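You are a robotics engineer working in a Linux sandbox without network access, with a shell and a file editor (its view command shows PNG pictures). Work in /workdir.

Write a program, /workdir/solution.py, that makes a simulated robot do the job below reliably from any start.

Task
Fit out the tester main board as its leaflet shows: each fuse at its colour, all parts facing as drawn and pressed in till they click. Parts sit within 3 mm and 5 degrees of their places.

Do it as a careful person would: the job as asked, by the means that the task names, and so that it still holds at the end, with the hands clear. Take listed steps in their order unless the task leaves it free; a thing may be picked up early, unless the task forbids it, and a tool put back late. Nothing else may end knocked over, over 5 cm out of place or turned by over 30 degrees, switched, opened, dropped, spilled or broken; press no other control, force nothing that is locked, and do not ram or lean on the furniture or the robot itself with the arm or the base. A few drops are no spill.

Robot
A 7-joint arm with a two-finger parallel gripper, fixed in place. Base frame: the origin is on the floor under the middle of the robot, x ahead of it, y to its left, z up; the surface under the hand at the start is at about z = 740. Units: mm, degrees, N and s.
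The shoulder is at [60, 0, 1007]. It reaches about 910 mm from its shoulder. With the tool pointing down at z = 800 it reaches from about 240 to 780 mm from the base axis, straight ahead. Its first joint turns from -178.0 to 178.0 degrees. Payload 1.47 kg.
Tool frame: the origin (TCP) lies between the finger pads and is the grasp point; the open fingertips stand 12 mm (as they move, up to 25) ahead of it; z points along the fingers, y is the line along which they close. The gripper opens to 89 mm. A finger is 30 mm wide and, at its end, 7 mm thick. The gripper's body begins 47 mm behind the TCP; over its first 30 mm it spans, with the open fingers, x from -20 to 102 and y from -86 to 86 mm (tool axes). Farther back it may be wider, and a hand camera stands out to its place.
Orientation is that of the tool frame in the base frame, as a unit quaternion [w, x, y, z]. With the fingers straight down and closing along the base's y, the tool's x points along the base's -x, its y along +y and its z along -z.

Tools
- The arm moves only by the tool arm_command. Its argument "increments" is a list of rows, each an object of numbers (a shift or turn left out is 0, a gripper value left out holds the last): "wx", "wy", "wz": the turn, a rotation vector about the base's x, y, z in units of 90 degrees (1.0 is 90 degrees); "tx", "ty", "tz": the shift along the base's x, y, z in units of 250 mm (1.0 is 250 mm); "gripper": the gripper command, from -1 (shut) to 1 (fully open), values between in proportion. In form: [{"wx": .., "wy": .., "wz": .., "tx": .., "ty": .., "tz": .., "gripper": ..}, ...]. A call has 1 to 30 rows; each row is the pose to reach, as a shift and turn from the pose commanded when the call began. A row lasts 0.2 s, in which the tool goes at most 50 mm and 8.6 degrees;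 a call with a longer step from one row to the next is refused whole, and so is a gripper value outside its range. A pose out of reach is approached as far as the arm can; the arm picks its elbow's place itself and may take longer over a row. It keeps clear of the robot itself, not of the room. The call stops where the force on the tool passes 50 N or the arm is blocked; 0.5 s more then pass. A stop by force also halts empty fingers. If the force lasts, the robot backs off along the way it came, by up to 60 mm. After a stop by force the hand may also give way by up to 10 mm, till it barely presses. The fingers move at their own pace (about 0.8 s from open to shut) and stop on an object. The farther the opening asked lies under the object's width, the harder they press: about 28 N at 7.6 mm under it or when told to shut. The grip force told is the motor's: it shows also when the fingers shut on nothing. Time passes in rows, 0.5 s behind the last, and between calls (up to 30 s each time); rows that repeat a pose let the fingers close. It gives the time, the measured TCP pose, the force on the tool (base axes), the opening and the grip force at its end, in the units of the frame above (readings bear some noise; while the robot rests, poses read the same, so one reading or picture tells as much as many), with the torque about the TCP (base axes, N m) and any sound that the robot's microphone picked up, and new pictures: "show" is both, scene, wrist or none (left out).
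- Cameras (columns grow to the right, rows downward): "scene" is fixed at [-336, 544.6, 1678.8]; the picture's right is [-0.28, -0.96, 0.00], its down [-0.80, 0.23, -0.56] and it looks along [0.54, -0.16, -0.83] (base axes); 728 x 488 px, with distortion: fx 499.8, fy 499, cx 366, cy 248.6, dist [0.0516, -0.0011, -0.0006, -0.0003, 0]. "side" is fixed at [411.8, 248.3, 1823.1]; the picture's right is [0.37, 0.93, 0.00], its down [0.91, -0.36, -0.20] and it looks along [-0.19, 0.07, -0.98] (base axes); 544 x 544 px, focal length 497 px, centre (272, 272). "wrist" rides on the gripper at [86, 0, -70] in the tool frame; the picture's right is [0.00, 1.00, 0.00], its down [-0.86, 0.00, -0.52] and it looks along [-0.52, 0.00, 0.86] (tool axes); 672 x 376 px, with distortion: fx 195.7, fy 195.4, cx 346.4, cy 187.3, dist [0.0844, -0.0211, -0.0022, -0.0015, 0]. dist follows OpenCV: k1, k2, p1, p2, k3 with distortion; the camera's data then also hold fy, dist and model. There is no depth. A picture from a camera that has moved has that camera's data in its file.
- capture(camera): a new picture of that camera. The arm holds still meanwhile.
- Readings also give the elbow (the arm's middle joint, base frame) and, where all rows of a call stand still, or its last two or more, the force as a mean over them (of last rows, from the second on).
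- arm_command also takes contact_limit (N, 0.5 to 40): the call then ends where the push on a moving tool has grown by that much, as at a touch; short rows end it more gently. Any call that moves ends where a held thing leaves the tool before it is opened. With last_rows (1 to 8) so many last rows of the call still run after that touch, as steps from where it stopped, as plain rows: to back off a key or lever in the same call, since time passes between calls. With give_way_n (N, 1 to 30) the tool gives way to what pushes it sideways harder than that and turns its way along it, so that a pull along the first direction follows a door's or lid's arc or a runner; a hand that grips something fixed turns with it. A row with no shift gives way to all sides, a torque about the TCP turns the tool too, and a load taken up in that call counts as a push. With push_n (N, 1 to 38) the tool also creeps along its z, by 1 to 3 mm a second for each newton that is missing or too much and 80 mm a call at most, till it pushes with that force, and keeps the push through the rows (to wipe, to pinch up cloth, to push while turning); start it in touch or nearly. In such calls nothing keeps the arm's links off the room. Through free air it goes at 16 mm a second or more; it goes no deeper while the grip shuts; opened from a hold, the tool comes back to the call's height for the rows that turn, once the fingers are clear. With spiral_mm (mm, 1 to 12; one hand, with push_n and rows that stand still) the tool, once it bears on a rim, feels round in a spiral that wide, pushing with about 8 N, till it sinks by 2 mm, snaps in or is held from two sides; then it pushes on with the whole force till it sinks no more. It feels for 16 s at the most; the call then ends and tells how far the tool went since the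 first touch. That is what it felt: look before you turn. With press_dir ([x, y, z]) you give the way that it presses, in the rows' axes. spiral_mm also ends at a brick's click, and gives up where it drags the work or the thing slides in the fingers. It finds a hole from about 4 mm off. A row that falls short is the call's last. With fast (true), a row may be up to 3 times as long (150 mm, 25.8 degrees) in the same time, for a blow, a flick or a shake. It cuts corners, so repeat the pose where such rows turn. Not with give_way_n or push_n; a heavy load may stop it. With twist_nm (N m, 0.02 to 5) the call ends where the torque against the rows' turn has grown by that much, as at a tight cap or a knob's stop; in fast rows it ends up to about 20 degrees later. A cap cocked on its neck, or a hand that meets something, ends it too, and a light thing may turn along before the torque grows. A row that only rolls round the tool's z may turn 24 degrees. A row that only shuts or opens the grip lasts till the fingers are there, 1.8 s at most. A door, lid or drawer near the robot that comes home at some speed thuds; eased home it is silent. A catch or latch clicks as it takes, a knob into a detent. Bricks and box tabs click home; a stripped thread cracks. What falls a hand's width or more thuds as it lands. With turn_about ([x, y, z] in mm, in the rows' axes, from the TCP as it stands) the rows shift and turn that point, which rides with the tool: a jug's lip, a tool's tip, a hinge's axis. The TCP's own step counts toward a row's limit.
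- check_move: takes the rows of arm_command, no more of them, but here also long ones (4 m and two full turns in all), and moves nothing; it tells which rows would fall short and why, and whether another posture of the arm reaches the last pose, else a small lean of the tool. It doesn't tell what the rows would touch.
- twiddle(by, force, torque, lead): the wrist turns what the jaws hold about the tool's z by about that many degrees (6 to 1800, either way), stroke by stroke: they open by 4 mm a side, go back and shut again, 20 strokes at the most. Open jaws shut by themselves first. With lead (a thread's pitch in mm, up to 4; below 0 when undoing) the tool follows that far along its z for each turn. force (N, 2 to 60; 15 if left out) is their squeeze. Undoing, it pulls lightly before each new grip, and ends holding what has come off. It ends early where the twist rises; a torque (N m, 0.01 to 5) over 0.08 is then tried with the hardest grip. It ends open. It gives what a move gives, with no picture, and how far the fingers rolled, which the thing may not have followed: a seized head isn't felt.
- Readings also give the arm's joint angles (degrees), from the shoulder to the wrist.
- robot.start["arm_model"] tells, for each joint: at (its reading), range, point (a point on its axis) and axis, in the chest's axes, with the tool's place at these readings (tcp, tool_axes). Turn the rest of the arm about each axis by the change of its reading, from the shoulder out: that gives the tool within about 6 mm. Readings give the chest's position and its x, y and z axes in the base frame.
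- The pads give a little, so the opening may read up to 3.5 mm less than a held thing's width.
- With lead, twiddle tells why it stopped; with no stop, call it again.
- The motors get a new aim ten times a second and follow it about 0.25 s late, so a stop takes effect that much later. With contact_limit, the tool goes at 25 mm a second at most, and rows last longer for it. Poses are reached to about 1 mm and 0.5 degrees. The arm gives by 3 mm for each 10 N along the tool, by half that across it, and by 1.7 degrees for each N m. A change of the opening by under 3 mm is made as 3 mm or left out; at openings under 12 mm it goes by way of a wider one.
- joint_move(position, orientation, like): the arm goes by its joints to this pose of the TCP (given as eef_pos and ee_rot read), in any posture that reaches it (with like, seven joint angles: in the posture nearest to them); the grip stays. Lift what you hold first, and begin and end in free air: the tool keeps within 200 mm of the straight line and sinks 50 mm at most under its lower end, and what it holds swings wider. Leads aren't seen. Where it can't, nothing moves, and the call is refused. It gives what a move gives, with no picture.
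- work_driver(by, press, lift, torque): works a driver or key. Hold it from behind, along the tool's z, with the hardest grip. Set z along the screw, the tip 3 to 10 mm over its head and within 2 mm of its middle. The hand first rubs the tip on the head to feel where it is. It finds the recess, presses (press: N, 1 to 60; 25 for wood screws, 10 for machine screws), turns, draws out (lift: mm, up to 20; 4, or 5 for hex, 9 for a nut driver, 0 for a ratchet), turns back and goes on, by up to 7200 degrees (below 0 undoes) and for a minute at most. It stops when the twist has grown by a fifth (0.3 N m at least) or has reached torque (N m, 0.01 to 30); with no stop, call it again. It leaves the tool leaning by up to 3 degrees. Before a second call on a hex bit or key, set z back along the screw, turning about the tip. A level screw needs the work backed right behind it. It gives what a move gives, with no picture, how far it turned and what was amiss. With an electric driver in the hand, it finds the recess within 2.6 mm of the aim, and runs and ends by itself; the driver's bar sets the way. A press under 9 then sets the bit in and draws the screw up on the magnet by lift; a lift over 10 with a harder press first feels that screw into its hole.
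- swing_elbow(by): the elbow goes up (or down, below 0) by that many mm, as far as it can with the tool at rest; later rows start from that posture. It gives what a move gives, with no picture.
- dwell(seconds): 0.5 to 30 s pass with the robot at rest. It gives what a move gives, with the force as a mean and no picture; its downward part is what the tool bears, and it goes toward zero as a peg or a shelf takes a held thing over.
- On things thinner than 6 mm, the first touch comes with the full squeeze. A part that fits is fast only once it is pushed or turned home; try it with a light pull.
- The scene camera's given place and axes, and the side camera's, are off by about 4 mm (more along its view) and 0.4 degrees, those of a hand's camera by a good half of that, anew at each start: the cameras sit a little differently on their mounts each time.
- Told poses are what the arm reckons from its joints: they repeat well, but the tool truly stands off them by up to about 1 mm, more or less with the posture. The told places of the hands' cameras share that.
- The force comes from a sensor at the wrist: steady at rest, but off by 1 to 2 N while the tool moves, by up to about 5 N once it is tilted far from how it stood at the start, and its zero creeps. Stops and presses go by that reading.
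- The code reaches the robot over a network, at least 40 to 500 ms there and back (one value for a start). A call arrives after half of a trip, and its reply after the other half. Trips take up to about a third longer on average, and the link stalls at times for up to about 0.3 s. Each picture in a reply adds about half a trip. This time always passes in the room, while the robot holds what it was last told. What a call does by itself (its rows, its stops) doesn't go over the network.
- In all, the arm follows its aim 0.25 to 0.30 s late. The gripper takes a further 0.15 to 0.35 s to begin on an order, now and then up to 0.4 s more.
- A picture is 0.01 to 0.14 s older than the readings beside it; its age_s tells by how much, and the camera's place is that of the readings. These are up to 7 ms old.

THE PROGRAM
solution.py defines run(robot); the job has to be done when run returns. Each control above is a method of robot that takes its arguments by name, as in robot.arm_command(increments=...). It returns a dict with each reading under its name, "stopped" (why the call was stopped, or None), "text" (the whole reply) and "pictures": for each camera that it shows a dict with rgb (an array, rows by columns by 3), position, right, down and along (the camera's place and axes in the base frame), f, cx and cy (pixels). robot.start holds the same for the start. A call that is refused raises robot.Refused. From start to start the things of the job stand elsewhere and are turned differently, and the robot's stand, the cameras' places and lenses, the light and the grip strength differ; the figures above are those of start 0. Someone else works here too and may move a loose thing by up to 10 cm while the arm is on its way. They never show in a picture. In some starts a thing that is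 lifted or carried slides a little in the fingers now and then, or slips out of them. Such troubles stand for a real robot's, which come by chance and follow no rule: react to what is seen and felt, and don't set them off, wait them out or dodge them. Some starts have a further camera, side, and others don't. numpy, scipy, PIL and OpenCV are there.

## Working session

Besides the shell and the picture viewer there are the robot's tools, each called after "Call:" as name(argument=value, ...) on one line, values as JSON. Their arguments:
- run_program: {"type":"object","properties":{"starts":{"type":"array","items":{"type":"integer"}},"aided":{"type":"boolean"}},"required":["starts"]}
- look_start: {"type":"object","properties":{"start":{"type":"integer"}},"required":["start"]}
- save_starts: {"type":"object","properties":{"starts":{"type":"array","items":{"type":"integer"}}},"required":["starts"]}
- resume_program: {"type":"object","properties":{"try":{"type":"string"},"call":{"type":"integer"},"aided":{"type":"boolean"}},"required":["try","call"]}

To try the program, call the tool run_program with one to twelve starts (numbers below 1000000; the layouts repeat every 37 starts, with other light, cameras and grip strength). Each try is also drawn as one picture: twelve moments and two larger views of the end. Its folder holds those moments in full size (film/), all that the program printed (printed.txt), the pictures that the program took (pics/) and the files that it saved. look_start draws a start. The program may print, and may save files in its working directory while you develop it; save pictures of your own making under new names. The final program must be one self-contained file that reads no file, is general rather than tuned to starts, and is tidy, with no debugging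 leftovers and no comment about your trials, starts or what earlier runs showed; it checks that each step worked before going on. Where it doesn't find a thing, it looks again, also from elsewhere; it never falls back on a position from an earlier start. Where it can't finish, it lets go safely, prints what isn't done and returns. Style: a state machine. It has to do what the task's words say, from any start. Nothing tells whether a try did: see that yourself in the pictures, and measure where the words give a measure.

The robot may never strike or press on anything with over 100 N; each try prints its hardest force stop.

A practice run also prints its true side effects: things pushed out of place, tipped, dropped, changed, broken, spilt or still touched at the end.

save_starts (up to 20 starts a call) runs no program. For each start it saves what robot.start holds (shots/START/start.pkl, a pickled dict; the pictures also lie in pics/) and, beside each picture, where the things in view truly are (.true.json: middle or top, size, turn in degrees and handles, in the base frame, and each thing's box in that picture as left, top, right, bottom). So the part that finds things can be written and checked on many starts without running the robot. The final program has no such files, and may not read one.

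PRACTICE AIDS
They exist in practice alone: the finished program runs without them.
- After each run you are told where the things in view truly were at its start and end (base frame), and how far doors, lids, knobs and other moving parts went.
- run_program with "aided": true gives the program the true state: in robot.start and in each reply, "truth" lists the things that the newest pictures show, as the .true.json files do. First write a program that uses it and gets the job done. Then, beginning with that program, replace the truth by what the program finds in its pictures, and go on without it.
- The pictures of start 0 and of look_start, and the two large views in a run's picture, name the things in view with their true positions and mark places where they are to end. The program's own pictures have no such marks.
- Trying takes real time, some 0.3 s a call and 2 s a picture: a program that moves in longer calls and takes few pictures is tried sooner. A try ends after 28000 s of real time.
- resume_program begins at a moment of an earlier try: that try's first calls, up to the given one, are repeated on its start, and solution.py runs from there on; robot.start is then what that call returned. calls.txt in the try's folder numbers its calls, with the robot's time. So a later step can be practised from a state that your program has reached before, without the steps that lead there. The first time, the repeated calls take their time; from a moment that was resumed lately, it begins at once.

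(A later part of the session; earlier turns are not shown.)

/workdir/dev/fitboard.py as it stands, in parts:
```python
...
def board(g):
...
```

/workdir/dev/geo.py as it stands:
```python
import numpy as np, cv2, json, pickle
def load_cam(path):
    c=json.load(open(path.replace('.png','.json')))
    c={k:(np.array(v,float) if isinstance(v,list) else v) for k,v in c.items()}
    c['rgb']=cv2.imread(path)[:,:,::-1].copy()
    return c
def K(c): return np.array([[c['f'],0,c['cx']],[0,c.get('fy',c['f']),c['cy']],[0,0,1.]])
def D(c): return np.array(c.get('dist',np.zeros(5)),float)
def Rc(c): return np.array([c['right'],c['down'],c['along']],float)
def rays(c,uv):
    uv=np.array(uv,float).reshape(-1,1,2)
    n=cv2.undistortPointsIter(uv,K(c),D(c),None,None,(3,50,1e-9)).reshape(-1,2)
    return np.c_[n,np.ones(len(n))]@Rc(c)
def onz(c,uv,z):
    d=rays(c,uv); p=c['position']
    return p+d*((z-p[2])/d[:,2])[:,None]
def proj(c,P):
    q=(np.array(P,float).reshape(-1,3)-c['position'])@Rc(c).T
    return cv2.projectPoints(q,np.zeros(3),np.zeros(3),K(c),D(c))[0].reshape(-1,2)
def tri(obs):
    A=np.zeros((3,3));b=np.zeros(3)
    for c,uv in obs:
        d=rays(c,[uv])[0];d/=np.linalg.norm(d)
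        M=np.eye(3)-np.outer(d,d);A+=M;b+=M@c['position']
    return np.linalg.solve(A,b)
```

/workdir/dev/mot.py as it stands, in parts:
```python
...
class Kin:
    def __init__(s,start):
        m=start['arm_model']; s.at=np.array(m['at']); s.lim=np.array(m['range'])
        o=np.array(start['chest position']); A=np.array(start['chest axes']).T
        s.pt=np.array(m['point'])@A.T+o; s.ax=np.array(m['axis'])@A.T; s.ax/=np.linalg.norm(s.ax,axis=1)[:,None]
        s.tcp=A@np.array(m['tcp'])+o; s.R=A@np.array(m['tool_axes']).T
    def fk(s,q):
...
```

```bash
cd /workdir; cat > dev/kin.py <<'EOF'
import numpy as np, cv2
from scipy.spatial.transform import Rotation
UP=np.array([0,0,1.])
def unit(v): return v/(np.linalg.norm(v,axis=-1,keepdims=True)+1e-12)
def turn(w):
    """Rotation matrices of rotation vectors given in degrees."""
    w=np.radians(np.asarray(w,float)); a=np.linalg.norm(w,axis=-1)[...,None,None]+1e-12
    K=np.cross(np.eye(3),w[...,None,:])/a
    return np.eye(3)+np.sin(a)*K+(1-np.cos(a))*K@K
def rotvec(R): return Rotation.from_matrix(R).as_rotvec(degrees=True)
def Rx(a): return turn(np.multiply.outer(a,[1,0,0]))
def Ry(a): return turn(np.multiply.outer(a,[0,1,0]))
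def Rz(a): return turn(np.multiply.outer(a,[0,0,1]))
def pose(R=np.eye(3),p=(0,0,0)):
    R,p=np.asarray(R,float),np.asarray(p,float)
    T=np.zeros(np.broadcast_shapes(R.shape[:-2],p.shape[:-1])+(4,4)); T[...,:3,:3]=R; T[...,:3,3]=p; T[...,3,3]=1
    return T
inv=np.linalg.inv
def apply(T,P): return P@T[...,:3,:3].swapaxes(-1,-2)+T[...,None,:3,3]
def lifted(T,h): return pose(p=np.multiply.outer(h,UP))@T
class Kinematics:
    def __init__(self,start):
        m=start['arm_model']; chest=pose(np.array(start['chest axes']).T,start['chest position'])
        self.at=np.array(m['at']); self.limits=np.array(m['range'])
        self.points=apply(chest,np.array(m['point'])); self.axes=unit(np.array(m['axis'])@chest[:3,:3].T)
        self.tool=chest@pose(np.array(m['tool_axes']).T,m['tcp'])
    def forward(self,q):
        R=turn((q-self.at)[...,None]*self.axes)
        L=pose(R,self.points-(R@self.points[:,:,None])[...,0])
        for i in range(1,7): L[:,i]=L[:,i-1]@L[:,i]
        return L[:,6]@self.tool,(L[...,:3,:3]@self.points[:,:,None])[...,0]+L[...,:3,3],(L[...,:3,:3]@self.axes[:,:,None])[...,0]
    def strain(self,q):
        """How awkward postures are, and its slope."""
        w=np.array([0,0,1/60**2,0,1/110**2,0,1/250**2])
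        over=(np.maximum(q-self.limits[:,1]+25,0)-np.maximum(self.limits[:,0]+25-q,0))/15
        return (w*q*q+over**2).sum(1),2*w*q+2*over/15
    def solve(self,T,q,steps=30,relax=True):
        q=np.array(q,float)
        for i in range(steps+1):
            tool,points,axes=self.forward(q)
            e=np.c_[(T[...,:3,3]-tool[:,:3,3])/300,np.radians(rotvec(T[...,:3,:3]@tool[:,:3,:3].swapaxes(1,2)))]
            if i==steps: return q,np.linalg.norm(e,axis=1)<2e-3
            Jt=np.concatenate([np.cross(axes,tool[:,None,:3,3]-points)/300,axes],2); J=Jt.swapaxes(1,2)
            slide=np.zeros_like(q) if not relax or i>steps-6 else np.radians(np.clip(-150*self.strain(q)[1],-10,10))
            dq=slide+(Jt@np.linalg.solve(J@Jt+1e-3*np.eye(6),e[...,None]-J@slide[...,None]))[...,0]
            dq=np.degrees(dq); dq*=np.minimum(1,25/(abs(dq).max(1,keepdims=True)+1e-9))
            q=np.clip(q+dq,self.limits[:,0]+4,self.limits[:,1]-4)
    def postures(self,T):
        """Several solutions for each pose: (n,k,7), and their strain (inf where there is none)."""
        T=T.reshape(-1,4,4); wrist=T[:,:3,3]-200*T[:,:3,2]-self.points[0]
        seeds=np.array([[s,0,-s,90,j5,60,j7] for s,j5 in ((0,0),(-25,50),(25,-50)) for j7 in (-110,0,110)],float)
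        q=np.tile(seeds,(len(T),1,1)); q[...,0]+=np.degrees(np.arctan2(wrist[:,1],wrist[:,0]))[:,None]
        q,ok=self.solve(np.repeat(T,len(seeds),0),q.reshape(-1,7))
        return q.reshape(len(T),-1,7),np.where(ok,self.strain(q)[0],np.inf).reshape(len(T),-1)
EOF
cat > dev/ph2.py <<'EOF'
from kin import *
import pickle
np.set_printoptions(precision=1,suppress=True,linewidth=170)
def tip(w): return 12+np.sqrt(55**2-(w/2-8.9)**2)-42.04
def gcmd(w): return float(np.clip(w/44.4-1,-1,1))
DOWN=np.diag([-1.,1,-1])
STD=('time','mean force','eef_pos','ee_rot','contact_force','torque','grip_width','grasp_force','joint angles','elbow','chest position','chest axes')
def tool_of(r): q=r['ee_rot']; return pose(Rotation.from_quat([*q[1:],q[0]]).as_matrix(),r['eef_pos'])
class A:
    def __init__(s,robot,board):
        s.r=robot; s.k=Kinematics(robot.start); s.last=robot.start; s.T=tool_of(s.last); s.B=pose(Rz(board[3]),board[:3]); s.log=[]
    def show(s,tag):
        r=s.last; ex=[l for l in r['text'].split('\n') if l.split(':')[0] not in STD and not l.startswith('joints allow') and 'picture' not in l]
        print(tag,(inv(s.B)@tool_of(r))[:3,3],'F',s.B[:3,:3].T@r['contact_force'],'w',r['grip_width'],'t',r['time'],np.array(r['joint angles']).round().astype(int),ex)
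    def line(s,T=None,grip=None,step=45,hold=0,**kw):
        T=s.T if T is None else T
        d=T[:3,3]-s.T[:3,3]; w=rotvec(T[:3,:3]@s.T[:3,:3].T); n=int(max(1,np.ceil(np.linalg.norm(d)/step),np.ceil(np.linalg.norm(w)/8)))
        rows=[dict(zip(('tx','ty','tz','wx','wy','wz'),map(float,np.r_[d/250,w/90]*min(i+1,n)/n)),**({} if grip is None else {'gripper':grip})) for i in range(n+hold)]
        s.last=s.r.arm_command(increments=rows,**kw); m=tool_of(s.last)
        s.T=m if s.last['stopped'] or 'push_n' in kw or np.linalg.norm(m[:3,3]-T[:3,3])>8 else T
        if s.last['stopped']: print('STOP',s.last['stopped'])
    def shot(s,tag):
        r=s.r.capture(camera='wrist')
        s.log.append(dict(tag=tag,p=s.last['eef_pos'],q=s.last['ee_rot'],w=s.last['grip_width'],pic=r['pictures']['wrist'])); pickle.dump(s.log,open('log.pkl','wb'))
    def jm(s,T):
        q,c=s.k.postures(T); q,c=q[0],c[0]; c=c+(abs(q-s.last['joint angles']).max(1)/200)**2
        for i in np.argsort(c):
            if not np.isfinite(c[i]): break
            q4=Rotation.from_matrix(T[:3,:3]).as_quat()
            try: s.last=s.r.joint_move(position=T[:3,3].tolist(),orientation=[float(q4[3]),*map(float,q4[:3])],like=q[i].tolist())
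            except s.r.Refused as e: print('refused',q[i],e); continue
            print('jm',q[i],np.array(s.last['joint angles'])-q[i],tool_of(s.last)[:3,3]-T[:3,3],s.last['time'],s.last['stopped']); s.T=tool_of(s.last); return
        raise SystemExit('no way')
    def hover(s,T,h=110,grip=None):
        if s.T[2,3]<T[2,3]+h: s.line(lifted(s.T,T[2,3]+h-s.T[2,3]))
        s.jm(lifted(T,h)); s.line(lifted(T,40),grip=grip)
def grasp(lean,cam,w,corner):
    """lean: angle of the hand from the part's +z toward +y; cam=+1: camera on the +y side; corner=(y,z): where the middle of the tip lies"""
    R=Rx(-lean)@(Rz(-90*cam)@DOWN)
    return pose(R,np.array([0,*corner])-R[:,2]*tip(w))
def low(T,w): return min((T@[x,0,tip(w),1])[2] for x in (-16,16))
EOF
cat > solution.py <<'EOF'
import sys; sys.path.insert(0,'/workdir/dev')
from ph2 import *
def run(robot):
    a=A(robot,[258.73,427.25,754.07,-45.0])
    def pick(T,w):
        a.hover(T,grip=gcmd(w+14)); a.line(T,step=15,hold=1); a.show('down'); a.shot('down'); a.line(grip=-1); a.show('shut'); a.line(lifted(T,60)); a.shot('held')
    def insert(T,w):
        a.hover(T); a.line(lifted(T,2),step=15,hold=1); a.show('above'); a.shot('above')
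        a.line(hold=4,push_n=25,spiral_mm=3,press_dir=[0,0,-1]); a.show('spiral'); a.shot('in')
        a.line(grip=gcmd(w+10)); a.show('open'); a.line(lifted(a.T,50)); a.shot('after')
    for name,P,w,L,top,d,sock in (('relay',pose(Rz(-46)@Rx(90),[114,381,751])@pose(p=[0,0,-12.8]),27.6,8.1,33.7,21.8,[4,19,10.75]),('term',pose(Rz(172)@Rx(90),[177,355,747.3])@pose(p=[0,0,-5.8]),30.8,8.2,19.8,14.6,[60,-59,10])):
        print(name)
        G=grasp(35,1,w,(-d/2+10,top/2-5)); print('low',low(P@G,w)); G=inv(P)@lifted(P@G,741.5-low(P@G,w))
        pick(P@G,w)
        S=a.B@pose(Rz(0),[-70,-145,-14+L]); print('low',low(S@G,w))
        a.hover(S@G); a.line(lifted(S@G,4),step=15); a.line(lifted(S@G,-3),contact_limit=3); a.show('touch'); a.shot('touch')
        a.T=tool_of(a.last); a.line(grip=gcmd(w+14)); a.line(lifted(a.T,60),step=20); a.shot('stands')
        G=grasp(0,1,w,(0,max(4,top-22)))
        pick(S@G,w)
        insert(a.B@pose(p=np.array(sock)+[0,0,L])@G,w)
    print('fuse')
    P=pose(Rz(160)@Rx(87),[20,424,744.2])@pose(p=[0,0,-4.35]); w=29
    G=grasp(50,-1,w,(6,0)); G=inv(P)@lifted(P@G,741-low(P@G,w)); print((G@[16,0,tip(w),1]),(G@[-16,0,tip(w),1]))
    pick(P@G,w)
    insert(a.B@pose(Rz(180),[4,-20,14.7+12.6])@G,w)
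EOF
cd dev; python3 -c "
from ph2 import *
import time
k=Kinematics(pickle.load(open('../shots/0/start.pkl','rb')))
P=pose(Rz(160)@Rx(87),[20,424,744.2])@pose(p=[0,0,-4.35]); w=29
for lean,cam in ((50,-1),(50,1),(40,1),(40,-1)):
  G=grasp(lean,cam,w,(6,0)); G=inv(P)@lifted(P@G,741-low(P@G,w)); print((G@[16,0,tip(w),1]),(G@[-16,0,tip(w),1]),'cam',(P@G@[110,0,-63,1]))
  t=time.time();q,c=k.postures(P@G); print(time.time()-t,q[0][c[0].argmin()],c[0])
  T=pose(Rz(-45),[258,427,754])@pose(Rz(180),[4,-20,27])@G; q,c=k.postures(T); print(q[0][c[0].argmin()],c[0],T@[110,0,-63,1])
P=pose(Rz(-46)@Rx(90),[114,381,751])@pose(p=[0,0,-12.8]);w=27.6
G=grasp(35,1,w,(-1,12)); print(low(P@G,w),(G@[16,0,tip(w),1]),(G@[-16,0,tip(w),1]),P@G@[110,0,-63,1],P@G@[-57,0,-82,1],P@G@[-38,0,-47,1])
"

```

```text
[-0.  -3.6 12.3  1. ] [  0.   16.9 -12.2   1. ] cam [ 66.5 551.8 754.4   1. ]
0.009327888488769531 [87.8 37.5  1.3 99.1 10.8 79.  13.6] [0.  0.  0.  0.1 0.  0.  0.  0.  0.1]
[ 74.9  27.5  13.8 158.5  43.2 -58.2  -1.3] [0.4 3.4 2.3 5.2 0.2 3.3 2.4 2.4 2.4] [244.5 407.8 921.7   1. ]
[ -0.   16.9 -12.2   1. ] [ 0.  -3.6 12.3  1. ] cam [  6.4 386.7 886.8   1. ]
0.008217334747314453 [  63.4   42.    30.4   99.3   -6.1   78.4 -153.6] [0.7 0.8 inf 0.7 0.7 inf 0.9 inf inf]
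[  68.9    5.1    3.4  151.7 -136.4   31.   -21.1] [1.7 1.5 inf 3.5 inf 5.3 1.6 1.6 inf] [144.5 307.8 753.1   1. ]
[ -0.   21.  -10.1   1. ] [ 0.  -3.5 10.4  1. ] cam [ 14.7 409.4 892.9   1. ]
0.008271932601928711 [  64.8   51.6   30.2   86.3   -5.6   91.6 -153.4] [0.7 0.7 inf 0.7 0.7 inf 0.8 inf inf]
[  63.1    4.9    3.5  147.1 -125.3   17.1  -36.9] [1.7 1.3 inf 3.2 5.3 1.4 1.4 1.4 inf] [141.1 304.4 777.6   1. ]
[-0.  -3.5 10.4  1. ] [  0.   21.  -10.1   1. ] cam [ 66.  550.4 732.    1. ]
0.008188962936401367 [86.4 46.9  1.3 86.  11.9 92.5 13.3] [0.  0.  0.  0.1 0.  0.  0.  0.  0.1]
[ 60.9  19.2  27.8 155.6  54.9 -41.8 -17.3] [3.3 3.  1.7 4.6 0.5 3.1 1.7 1.7 1.7] [260.2 423.6 919.    1. ]
736.8935672913955 [-0.  12.1  2.8  1. ] [  0.  -14.1  21.2   1. ] [108.3 375.5 890.4   1. ] [ 28.2 298.1 764.5   1. ] [ 56.6 325.6 760.    1. ]
```

Call:
run_program(starts=[0])

```text
start 0: the program ran to its end; ended at 154 s after 87 calls; force stops 0; side effects: none; picture: runs/010_start0/film.png
truly, at the start (base frame, mm): load module middle [226.0, 291.0, 754.0], turned 120.0 degrees; load module middle [549.0, 242.0, 754.0], turned 73.0 degrees; load module middle [547.0, 352.0, 754.0], turned -160.0 degrees; load module middle [479.0, 163.0, 754.0], turned -102.0 degrees; blue relay middle [114.0, 381.0, 751.0], turned -46.0 degrees; blue relay middle [-26.0, 624.0, 751.0], turned 116.0 degrees; blue relay middle [305.0, 516.0, 763.0], turned 45.0 degrees; blue relay middle [139.0, 436.0, 765.0], turned -117.0 degrees; green blade fuse middle [-35.0, 465.0, 744.0], turned 119.0 degrees; red blade fuse middle [45.0, 620.0, 765.0], turned -45.0 degrees; yellow blade fuse middle [20.0, 424.0, 744.0], turned 160.0 degrees; orange blade fuse middle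 [-66.0, 579.0, 744.0], turned 170.0 degrees; green terminal block middle [611.0, 292.0, 747.0], turned -37.0 degrees; green terminal block middle [220.0, 227.0, 747.0], turned -65.0 degrees; green terminal block middle [177.0, 355.0, 747.0], turned 172.0 degrees; green terminal block middle [392.0, 85.0, 747.0], turned -37.0 degrees
truly, at the end (base frame, mm): load module middle [226.0, 291.0, 754.0], turned 120.0 degrees; load module middle [549.0, 242.0, 754.0], turned 73.0 degrees; load module middle [547.0, 352.0, 754.0], turned -160.0 degrees; load module middle [479.0, 163.0, 754.0], turned -102.0 degrees; blue relay middle [275.0, 439.0, 778.0], turned -45.0 degrees; blue relay middle [-26.0, 624.0, 751.0], turned 116.0 degrees; blue relay middle [305.0, 516.0, 763.0], turned 45.0 degrees; blue relay middle [139.0, 436.0, 765.0], turned -117.0 degrees; green blade fuse middle [-35.0, 465.0, 744.0], turned 119.0 degrees; red blade fuse middle [45.0, 620.0, 765.0], turned -45.0 degrees; yellow blade fuse middle [247.0, 411.0, 773.0], turned 135.0 degrees; orange blade fuse middle [-66.0, 579.0, 744.0], turned 170.0 degrees; green terminal block middle [611.0, 292.0, 747.0], turned -37.0 degrees; green terminal block middle [220.0, 227.0, 747.0], turned -65.0 degrees; green terminal block middle [252.0, 331.0, 768.0], turned -44.0 degrees; green terminal block middle [392.0, 85.0, 747.0], turned -37.0 degrees
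  23.3] F [-0.8 -5.4 27. ] w 45.3 t 69.9 [103  56 -36  86  14 103 159] []
shut [-15.1 -90.3  23.7] F [ 3.6 -0.5 26.5] w 31.2 t 72.4 [103  56 -36  86  14 103 158] []
low 743.9927770183924
jm [ 71.5  16.3   0.4 111.3  15.   84.6  21.2] [ 0.3 -0.1 -0.2  0.1  0.1 -0.1  0.1] [-0.3 -0.3  0.3] 79.7 None
STOP stopped in row 1: the force on the tool changed by as much as was asked; the commanded pose now lies on the row's line, as far along as the tool got
touch [ -69.8 -122.8   23.9] F [-1.6  0.1 -0.6] w 31.2 t 83.5 [ 71  27   2 115  16  71  18] ["stopped in row 1: the force on the tool changed by as much as was asked; the commanded pose now lies on the row's line, as far along as the tool got"]
jm [ 82.2 -11.3   0.7 143.1   0.2  48.1  37.8] [ 0.3  0.2 -0.2 -0.1 -0.3  0.2  0.1] [-0.3 -0.3 -0.6] 90.3 None
down [ -69.8 -144.7   23.4] F [ 0.1  0.4 -0.2] w 45.3 t 93.1 [ 81   5   2 148   0  27  37] []
shut [ -69.8 -144.7   23.6] F [ 0.1  0.4 -0.1] w 31.5 t 95.7 [ 81   5   2 148   0  27  37] []
jm [ 59.7  -9.8   0.2 137.3   0.   52.5  14.8] [-0.3 -0.1  0.2  0.1 -0.1 -0.1  0.1] [ 0.5 -0.4  0.2] 100.3 None
above [ 59.1 -59.4  48. ] F [-0.5 -0.2 -0.3] w 31.5 t 103.1 [ 58   4   2 144   0  32  15] []
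spiral [ 63.2 -61.2  36.3] F [-4.7 -3.3  7.6] w 31.2 t 121.4 [ 56   7   3 142   1  35  14] ['the tool went since the first touch: [1.5, -4.6, -3.9]']
open [ 63.5 -61.4  36.2] F [-0.6  0.1  0. ] w 40.8 t 123.7 [ 56   7   3 142   1  35  14] []
fuse
[-0.  -3.6 12.3  1. ] [  0.   16.9 -12.2   1. ]
jm [88.1 27.5  0.5 95.5 10.8 92.5 15.6] [-2.1  0.   2.5 -0.1 -1.  -0.   0.6] [ 0.8 -0.3  0.3] 128.9 None
down [-171.9 -161.6   16. ] F [-1.6  0.1 -0.2] w 44.1 t 133.2 [86 38  4 99  9 79 15] []
shut [-171.8 -161.7   16.2] F [-1.5  0.2 -0.2] w 29.1 t 135.7 [86 38  4 99  9 79 15] []
jm [  74.8  -16.5   -7.5  154.8 -109.1   19.7  123.5] [-1.4 -0.1  1.3 -0.   0.3 -0.6 -0.1] [-0.5 -0.2  0.4] 142.7 None
above [  3.8 -45.2  44.9] F [ 0.3 -0.4  0. ] w 29.1 t 145.5 [  77    5   -5  152 -136   30  159] []
STOP stopped in row 5: it sank and bears again, or is held from two sides; the commanded pose is now the measured one
spiral [  3.3 -48.2  26.4] F [0.3 0.7 1.1] w 29.1 t 150.5 [  79   11   -1  155 -141   49  171] ['the tool went since the first touch: [-2.7, -1.3, -16.0]', 'heard: snap', 'stopped in row 5: it sank and bears again, or is held from two sides; the commanded pose is now the measured one']
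open [  3.3 -48.4  26.4] F [ 0.2 -0.4  0.1] w 39.3 t 152.3 [  79   11   -1  155 -141   49  171] []
```

```bash
cd /workdir; head -20 runs/010_start0/printed.txt | cut -c1-330; cat > dev/logsheet.py <<'EOF'
import sys,pickle,numpy as np,cv2
log=pickle.load(open(sys.argv[1],'rb'))
ims=[]
for e in log:
    im=cv2.resize(e['pic']['rgb'][130:340,226:466],None,fx=1.1,fy=1.1,interpolation=cv2.INTER_CUBIC); im=(255*(im/255.)**.75).astype(np.uint8).copy(); cv2.putText(im,e['tag'],(3,14),0,.5,(255,0,255),1); ims.append(im)
n=6
while len(ims)%n: ims.append(np.zeros_like(ims[0]))
cv2.imwrite('/tmp/a.png',np.vstack([np.hstack(ims[i:i+n]) for i in range(0,len(ims),n)])[...,::-1])
EOF
python3 dev/logsheet.py runs/010_start0/log.pkl
```

```text
relay
low 736.9935672913954
jm [ 92.5 -18.9   9.6 163.7 -91.   41.3 135.8] [-3.9 -0.3  3.8 -0.   0.6 -1.2 -0.2] [-0.4 -0.1  0.2] 6.3 None
down [ -69.9 -153.9   14.4] F [ 0.6 -0.3  0.2] w 41.7 t 9.1 [  87   10   17  158 -111   52  164] []
shut [ -69.8 -153.8   14.6] F [ 0.4 -0.4  0.3] w 27.9 t 11.7 [  87   10   17  158 -111   52  164] []
low 750.8427770183922
jm [ 71.7  15.2   0.4 111.6  15.1  85.3  21.5] [-0.1 -0.2  0.1  0.2  0.1 -0.1  0.1] [ 0.1 -0.2  0. ] 18.1 None
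STOP stopped in row 1: the force on the tool changed by as much as was asked; the commanded pose now lies on the row's line, as far along as the tool got
touch [ -70.1 -126.9   26.1] F [-0.9 -0.1  0.3] w 27.9 t 22.2 [ 71  26   2 116  16  70  18] ["stopped in row 1: the force on the tool changed by as much as was asked; the commanded pose now lies on the row's line, as far along as the tool got"]
jm [ 82.2 -12.1   0.7 142.5   0.2  49.6  37.8] [-0.1  0.1  0.  -0.1  0.2  0.1 -0.3] [-0.2  0.1  0.2] 28.7 None
down [ -69.5 -145.1   30.2] F [-0.1 -0.1  0.2] w 42.0 t 31.6 [ 81   4   2 148  -1  28  39] []
shut [ -69.6 -145.    30.4] F [0.1 0.1 0.1] w 27.9 t 34.1 [ 81   4   2 148  -1  28  39] []
jm [ 63.9   6.2  -0.  117.6  -0.   56.2  18.9] [-1.8  0.1  1.7 -0.1 -0.2  0.   0.1] [ 0.7 -0.3  0.3] 38.5 None
above [ 3.3 18.4 57. ] F [-0.1  0.4 -0.3] w 27.9 t 41.5 [ 62  17   2 124  -1  40  20] []
STOP stopped in row 5: it sank and bears again, or is held from two sides; the commanded pose is now the measured one
spiral [ 3.3 20.4 47.3] F [-1.   0.3 -0.3] w 27.9 t 58.7 [ 60  19   4 121   0  42  19] ['the tool went since the first touch: [1.2, 1.2, -5.8]', 'heard: snap', 'stopped in row 5: it sank and bears again, or is held from two sides; the commanded pose is now the measured one']
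open [ 3.2 20.5 47.3] F [-0.5  0.1 -0.1] w 38.1 t 60.5 [ 60  19   4 121   0  42  19] []
term
low 736.8935672913931
jm [106.6  45.8 -42.2  85.6  11.2 112.3 156.2] [-1.1 -0.8  1.5  0.2 -0.7 -0.3  0.9] [-0.2 -0.2  0.3] 66.9 None
```

View /tmp/a.png

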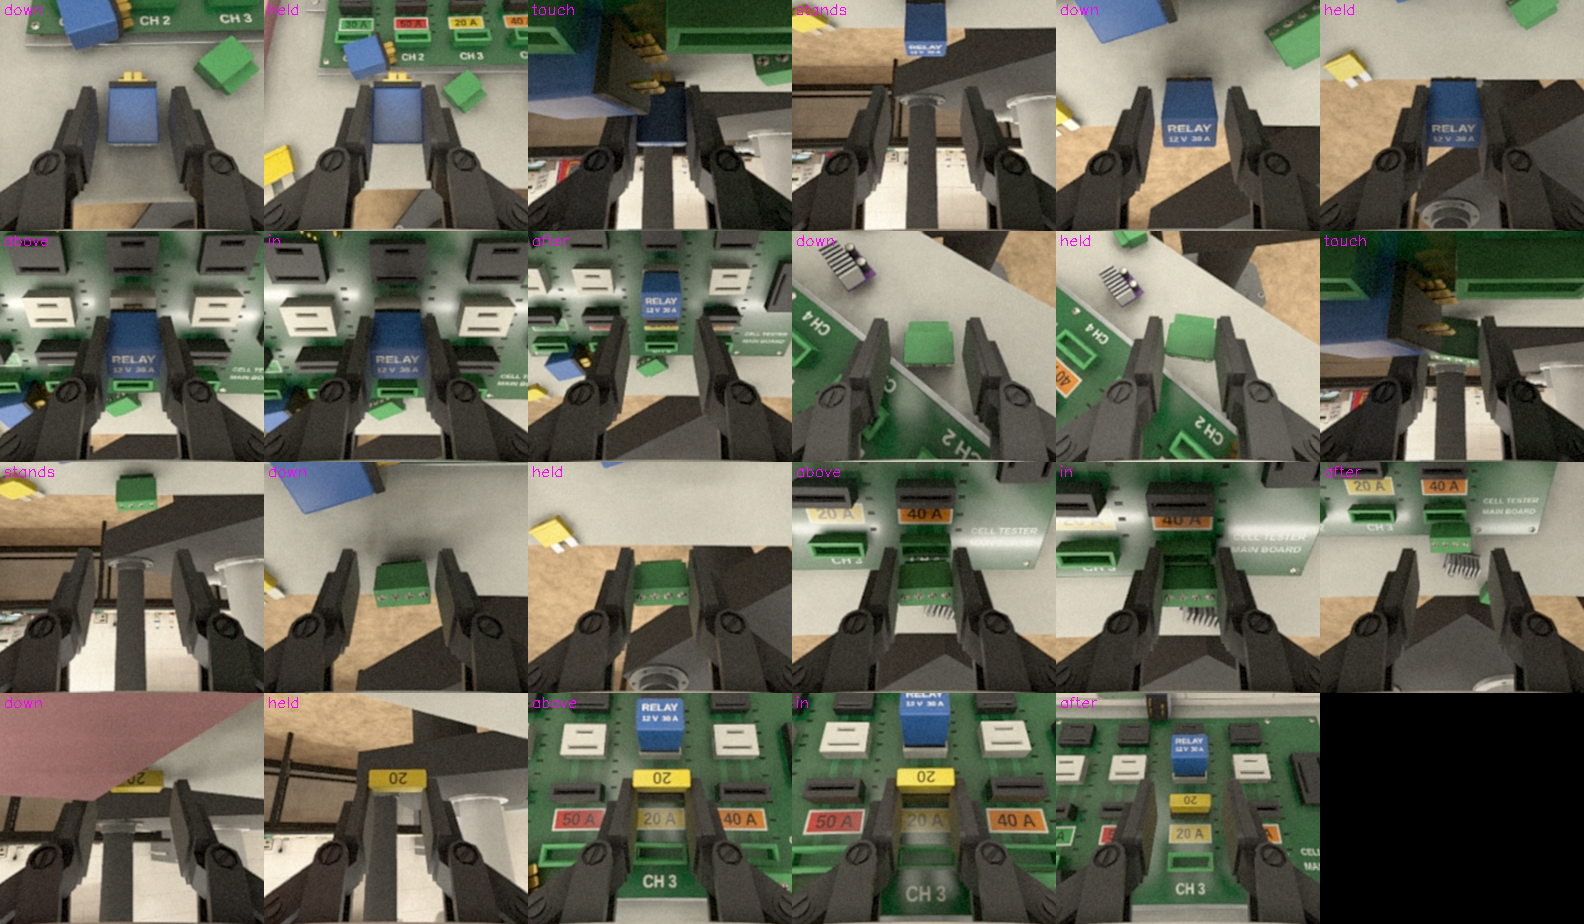

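```bash
cd /workdir; cat dev/leaf.py; python3 -c "
import cv2,numpy as np
ims=[cv2.imread(f'runs/004_start0/pics/{n:03d}_wrist.png') for n in (6,7,8,10)]
cv2.imwrite('/tmp/d.png',np.vstack([np.hstack(ims[:2]),np.hstack(ims[2:])]))"
```

```text
from geo import *
u=np.array([.707,-.707,0]);up=np.array([0.36,0.36,0.86]); L=np.array([410,565,870.])
def ortho(c,O,a,b,w,h,s):
    X,Y=np.meshgrid((np.arange(int(w*s))/s-w/2),(np.arange(int(h*s))/s-h/2))
    P=O+X[...,None]*a-Y[...,None]*b
    uv=proj(c,P.reshape(-1,3)).reshape(*X.shape,2).astype(np.float32)
    return cv2.remap(c['rgb'],uv[...,0],uv[...,1],cv2.INTER_CUBIC)
if __name__=='__main__':
    ims=[]
    for n in (2,3,4,6,7,8,10,11):
        c=load_cam(f'../runs/004_start0/pics/{n:03d}_wrist.png')
        im=c['rgb'][::-1,::-1][110:376,190:460]
        ims.append(cv2.resize(im,None,fx=2.6,fy=2.6,interpolation=cv2.INTER_CUBIC))
    cv2.imwrite('/tmp/a.png',np.vstack([np.hstack(ims[:2]),np.hstack(ims[2:4])])[...,::-1])
    cv2.imwrite('/tmp/b.png',np.vstack([np.hstack(ims[4:6]),np.hstack(ims[6:])])[...,::-1])
```

View /tmp/d.png

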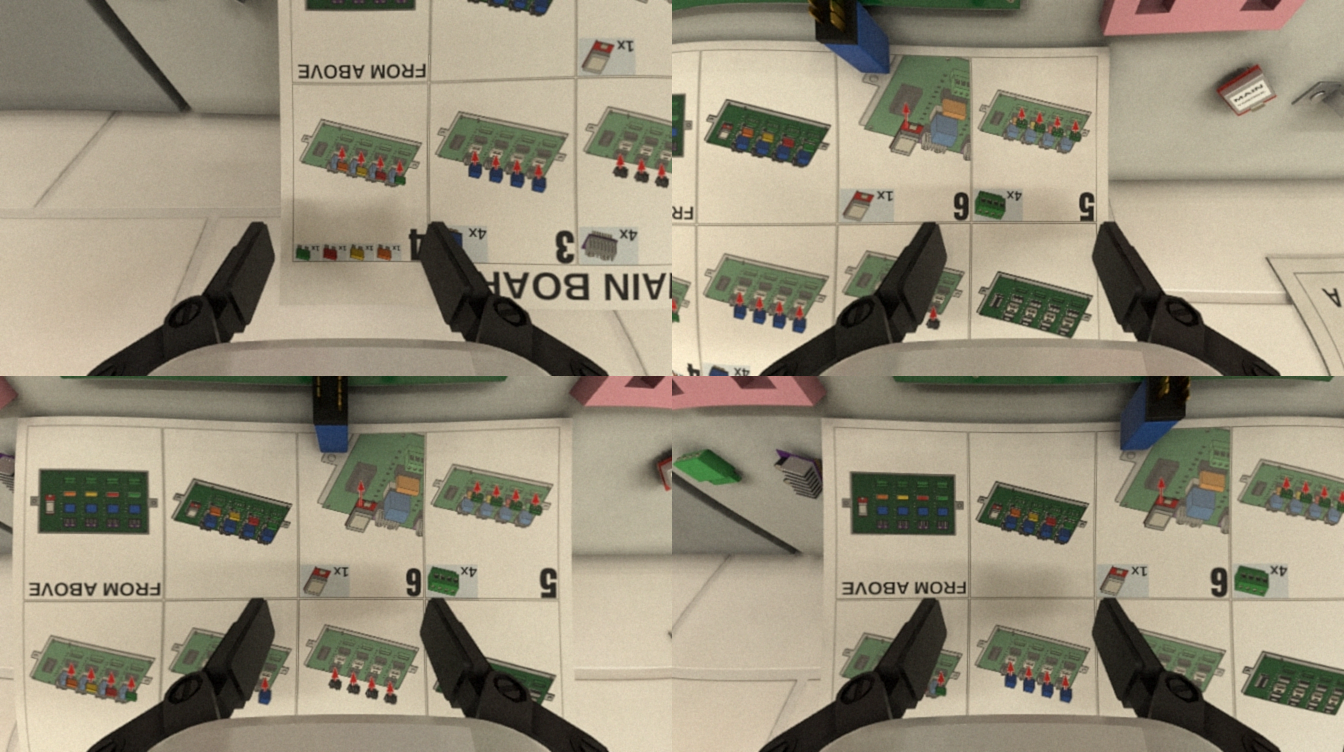

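```bash
cd /workdir
cat > dev/loc0.py <<'EOF'
from kin import *
import pickle,json,glob
def project(pic,P):
    q=(P-pic['position'])@np.array([pic['right'],pic['down'],pic['along']]).T; z=np.maximum(q[...,2],1e-3); x,y=q[...,0]/z,q[...,1]/z; r=x*x+y*y
    d=pic.get('dist',np.zeros(5)); k=1+r*(d[0]+r*d[1]); k=np.where(r<3.5,k,1e3)
    return np.stack([(x*k)*pic['f']+pic['cx'],y*k*pic.get('fy',pic['f'])+pic['cy']],-1).astype(np.float32)
def ortho(pic,T,xs,ys,z):
    X,Y=np.meshgrid(xs,ys); P=np.stack([X,Y,np.full(X.shape,z)],-1)@T[:3,:3].T+T[:3,3]
    uv=project(pic,P); return cv2.remap(pic['rgb'],uv[...,0],uv[...,1],cv2.INTER_LINEAR)
def locate(pics):
    s=5; g=np.arange(-900,901,s); green=0; pink=0
    for pic in pics:
        r,gg,b=ortho(pic,np.eye(4),g,g,754.).astype(np.float32).transpose(2,0,1)+8
        green=green+(gg>1.15*np.maximum(r,b))
        r,gg,b=ortho(pic,np.eye(4),g,g,765.).astype(np.float32).transpose(2,0,1)+8
        pink=pink+((r>1.22*gg)&(b>.85*gg)&(r>1.15*b))
    green=np.minimum(green,2).astype(np.float32); pink=np.minimum(pink,2).astype(np.float32)
    t=np.arange(-330,331,s); X,Y=np.meshgrid(t,t); best=(0,)
    for yaw in range(-180,180,3):
        c,sn=np.cos(np.radians(yaw)),np.sin(np.radians(yaw)); x=X*c+Y*sn; y=Y*c-X*sn
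        kg=((abs(x)<140)&(abs(y)<84))*1.5-((abs(x)<165)&(abs(y)<109))*.5
        kp=((abs(abs(x)-238)<52)&(abs(y)<90))*1.-((abs(x)<175)&(abs(y)<90))
        sc=cv2.filter2D(green,-1,kg.astype(np.float32))+cv2.filter2D(pink,-1,kp.astype(np.float32))
        sc*=(g[:,None]*c-g[None]*sn)>0
        i,j=np.unravel_index(sc.argmax(),sc.shape)
        if sc[i,j]>best[0]: best=(sc[i,j],g[j],g[i],yaw)
    return best
if __name__=='__main__':
    ims=[];out={}
    for n in range(27):
        s=pickle.load(open(f'../shots/{n}/start.pkl','rb')); b=locate(s['pictures'].values()); out[n]=b
        T=pose(Rz(b[3]),[b[1],b[2],754])
        th={tuple(t['centre']):t for f in glob.glob(f'../shots/{n}/pics/*.true.json') for t in json.load(open(f))['things']}
        P=apply(inv(T),np.array(list(th),float))
        print(n,np.round(b).astype(int),'robot',(inv(T)@[60,0,754,1])[:2].round(),P.min(0).round(),P.max(0).round(),len(P))
        im=ortho(s['pictures']['side'],T,np.arange(-650,650,3.3),np.arange(330,-270,-3.3),-14.); cv2.putText(im,str(n),(3,14),0,.5,(255,0,255),1); ims.append(im)
    ims.append(np.median(ims,0).astype(np.uint8))
    cv2.imwrite('/tmp/a.png',np.vstack([np.hstack(ims[i:i+4]) for i in range(0,28,4)])[...,::-1])
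    pickle.dump(out,open('boards.pkl','wb'))
EOF
cd dev; time python3 loc0.py
```

```text
0 [5202  260  425  -45] robot [ 159. -442.] [-343. -180.  -10.] [342. 154.  11.] 16
1 [5200  400  495  -45] robot [ 110. -590.] [-343. -134.  -10.] [369. 152.  14.] 16
2 [5549  360  395  -45] robot [  67. -491.] [-353. -163.  -10.] [390. 158.  14.] 16
3 [5442  430  470  -45] robot [  71. -594.] [-347. -168.  -10.] [350. 118.  14.] 16
4 [5017  290  455  -48] robot [ 184. -475.] [-362. -147.  -10.] [340. 165.  21.] 16
5 [5596  365  465  -45] robot [ 113. -544.] [-374. -168.  -10.] [383. 117.  11.] 16
6 [5288  535  175  -87] robot [ 150. -484.] [-341. -169.  -10.] [364. 121.  15.] 16
7 [5778  400  355  -45] robot [  11. -491.] [-360. -136.  -10.] [379. 153.  11.] 16
8 [5479  290  390  -45] robot [ 113. -438.] [-368. -172.  -10.] [380. 146.  11.] 16
9 [5586  435  125  -87] robot [ 105. -381.] [-368. -177.  -10.] [350.  97.  11.] 16
10 [5949  290  465  -45] robot [ 166. -491.] [-359. -164.  -10.] [368. 177.  11.] 16
11 [5233  260  495  -45] robot [ 209. -491.] [-370. -173.  -10.] [376. 144.  21.] 16
12 [5290  430  170  -87] robot [ 150. -378.] [-356. -167.  -10.] [380. 176.  11.] 16
13 [5520  435   70  -87] robot [  50. -378.] [-333. -162.  -10.] [374. 158.  21.] 16
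14 [5164  435   15  -87] robot [  -5. -375.] [-361. -168.  -10.] [363. 165.  11.] 16
15 [5456  255  430  -45] robot [ 166. -442.] [-365. -162.  -10.] [344. 163.  14.] 16
16 [5431  360  390  -45] robot [  64. -488.] [-377. -146.  -10.] [349. 179.  14.] 16
17 [5485  225  460  -45] robot [ 209. -442.] [-381. -170.  -10.] [325. 161.  14.] 16
18 [5732  395  425  -45] robot [  64. -537.] [-367. -164.  -10.] [356. 103.  14.] 16
19 [5504  435   70  -93] robot [  90. -371.] [-370. -173.  -10.] [333. 131.  14.] 16
20 [5508  365  460  -45] robot [ 110. -541.] [-354. -156.  -10.] [357. 177.  11.] 16
21 [5424  290  395  -45] robot [ 117. -442.] [-390. -170.  -10.] [356. 122.  21.] 16
22 [5630  365  320  -45] robot [  11. -442.] [-373. -180.  -10.] [339. 157.  17.] 16
23 [5342  430  465  -45] robot [  67. -590.] [-362. -146.  -10.] [385. 168.  14.] 16
24 [5480  370  320  -45] robot [   7. -445.] [-397. -180.  -10.] [361.  93.  14.] 16
25 [5484  290  395  -45] robot [ 117. -442.] [-328. -157.  -10.] [363. 151.  14.] 16
26 [5104  435  120  -87] robot [ 100. -381.] [-362. -160.  -10.] [375. 166.  15.] 16
real	0m40.788s
user	0m38.757s
sys	0m1.178s
```

View /tmp/a.png

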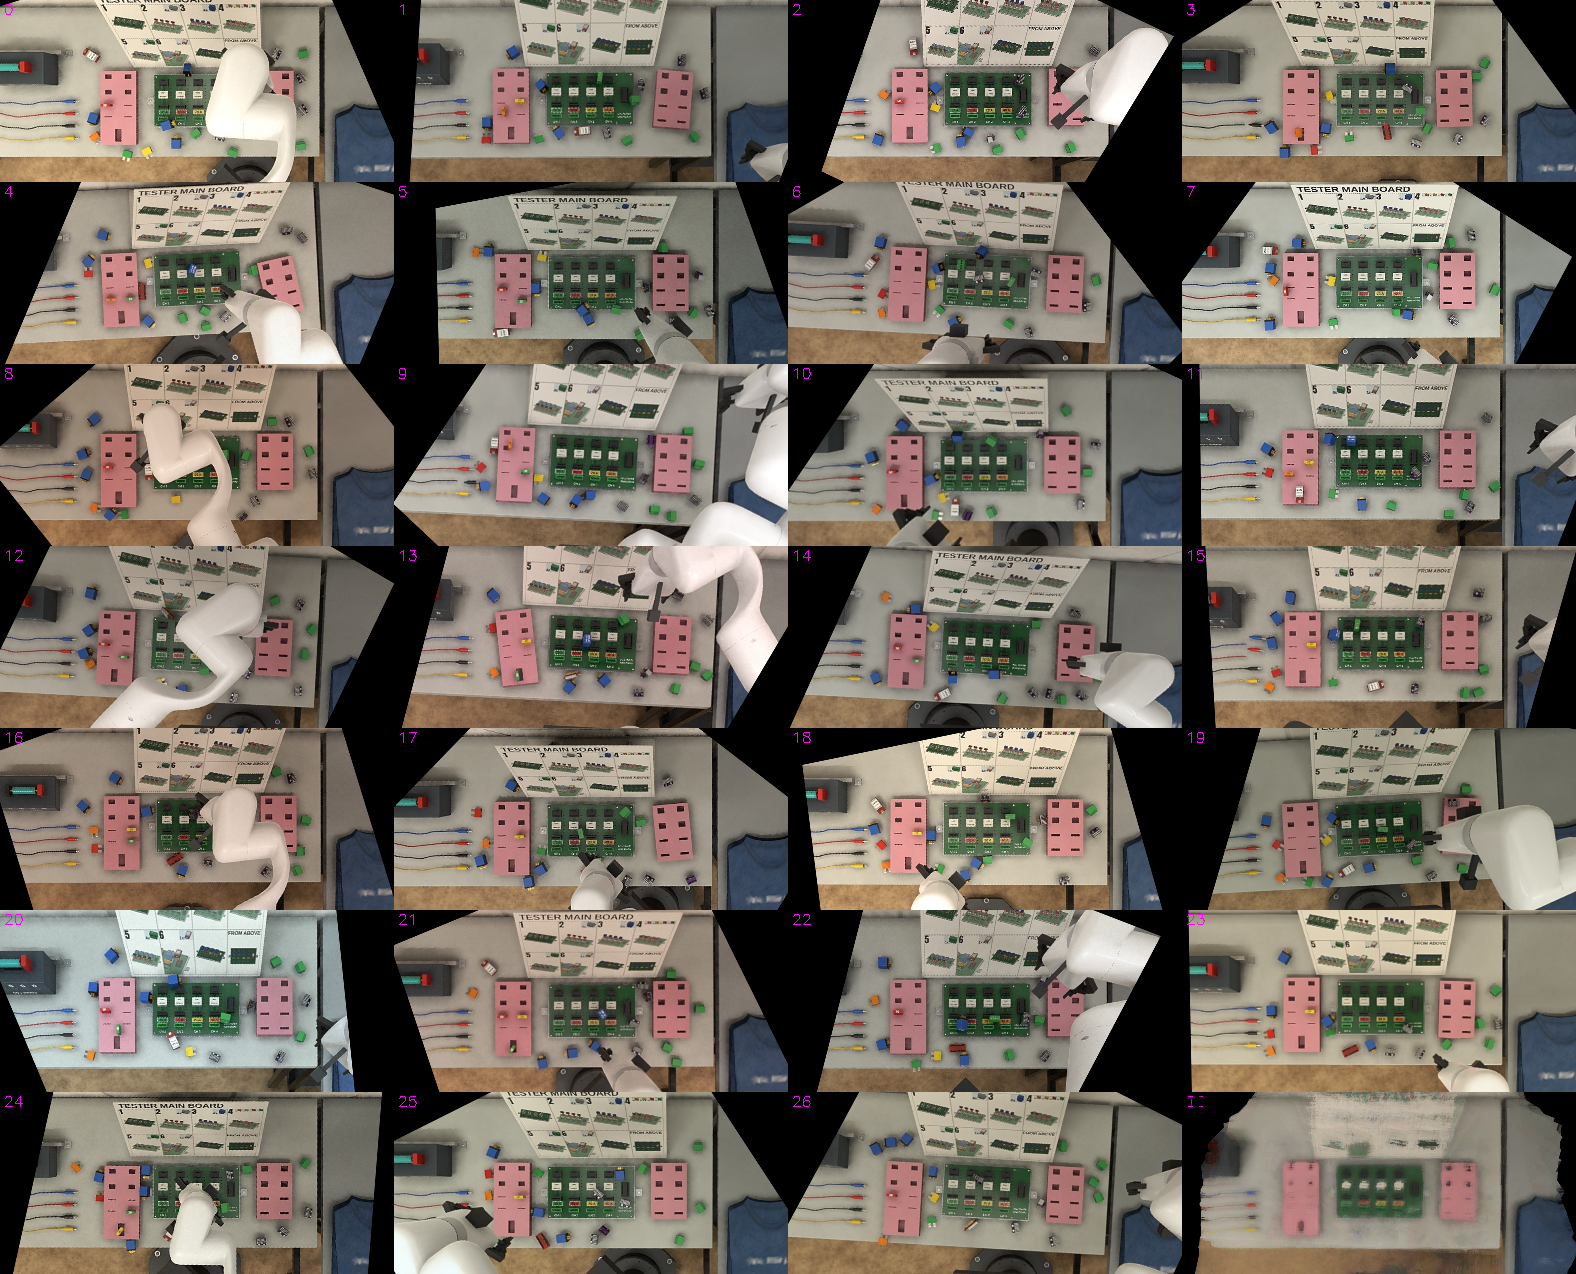

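```bash
cd /workdir/dev; cat grip2.py; python3 grip2.py; python3 -c "
import cv2;print(cv2.imread('/tmp/a.png').shape)"
```

```text
from geo import *
from mot import quat_R
from crops import sheet
log=pickle.load(open('../runs/006_start8/log.pkl','rb'))
ims=[]
def grid(e,ax,off,lo,hi,zlo,zhi,s):
    c=e['pic']; R=quat_R(e['q']); p=np.array(e['p'])
    X,Z=np.meshgrid(np.arange(lo,hi,1/s),np.arange(zlo,zhi,1/s))
    P=p+X[...,None]*R[:,ax]+Z[...,None]*R[:,2]+off*R[:,1-ax]
    uv=proj(c,P.reshape(-1,3)).reshape(*X.shape,2).astype(np.float32)
    im=cv2.remap(c['rgb'],uv[...,0],uv[...,1],cv2.INTER_CUBIC)
    im=(255*(im/255.)**.7).astype(np.uint8)
    for x in range(-120,130,20):
        cv2.line(im,(int((x-lo)*s),0),(int((x-lo)*s),2000),(255,0,0) if x==0 else (0,160,255),1); cv2.putText(im,str(x),(int((x-lo)*s)+2,12),0,.4,(255,0,0))
    for z in range(-280,60,20):
        cv2.line(im,(0,int((z-zlo)*s)),(2000,int((z-zlo)*s)),(255,0,0) if z==0 else (0,160,255),1); cv2.putText(im,str(z),(2,int((z-zlo)*s)-2),0,.4,(255,0,0))
    return im
sheet([grid(log[0],0,0,-100,125,-220,40,2.4),grid(log[4],1,0,-112.5,112.5,-220,40,2.4),grid(log[5],1,0,-112.5,112.5,-220,40,2.4)],3,'/tmp/a.png')
for s in range(0,27,3):
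    st=pickle.load(open(f'../shots/{s}/start.pkl','rb')); R=quat_R(st['ee_rot']); c=st['pictures']['wrist']
    print(s,np.round(R.T@(c['position']-st['eef_pos']),1),np.round(R.T@c['along'],4),np.round(R.T@c['right'],4),c['cx'],c['cy'],c['dist'])
0 [ 85.1  -0.7 -70.6] [-0.5158  0.0012  0.8568] [ 7.e-04  1.e+00 -9.e-04] 346.4 187.3 [ 0.0844 -0.0211 -0.0022 -0.0015  0.    ]
3 [ 85.4   0.8 -70.4] [-5.17e-01 -6.00e-04  8.56e-01] [-4.e-04  1.e+00  5.e-04] 346.4 187.3 [ 0.0844 -0.0211 -0.0022 -0.0015  0.    ]
6 [ 85.4   0.8 -70.5] [-5.160e-01  3.000e-04  8.566e-01] [1.9e-03 1.0e+00 8.0e-04] 346.4 187.3 [ 0.0844 -0.0211 -0.0022 -0.0015  0.    ]
9 [ 85.5  -0.5 -70.3] [-5.17e-01  8.00e-04  8.56e-01] [ 1.2e-03  1.0e+00 -2.0e-04] 346.4 187.3 [ 0.0844 -0.0211 -0.0022 -0.0015  0.    ]
12 [ 86.1  -0.4 -70.4] [-5.179e-01  2.000e-04  8.554e-01] [-0.0012  1.     -0.001 ] 346.4 187.3 [ 0.0844 -0.0211 -0.0022 -0.0015  0.    ]
15 [ 85.1  -0.5 -70.4] [-5.182e-01 -2.000e-04  8.552e-01] [3.e-04 1.e+00 5.e-04] 346.4 187.3 [ 0.0844 -0.0211 -0.0022 -0.0015  0.    ]
18 [ 85.7  -0.5 -70.3] [-5.159e-01 -1.000e-04  8.567e-01] [7.e-04 1.e+00 6.e-04] 346.4 187.3 [ 0.0844 -0.0211 -0.0022 -0.0015  0.    ]
21 [ 85.    0.6 -70.3] [-0.5172 -0.0014  0.8559] [-1.2e-03  1.0e+00  9.0e-04] 346.4 187.3 [ 0.0844 -0.0211 -0.0022 -0.0015  0.    ]
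24 [ 85.1   0.3 -70.2] [-5.179e-01 -8.000e-04  8.555e-01] [-4.e-04  1.e+00  6.e-04] 346.4 187.3 [ 0.0844 -0.0211 -0.0022 -0.0015  0.    ]
(624, 1620, 3)
```

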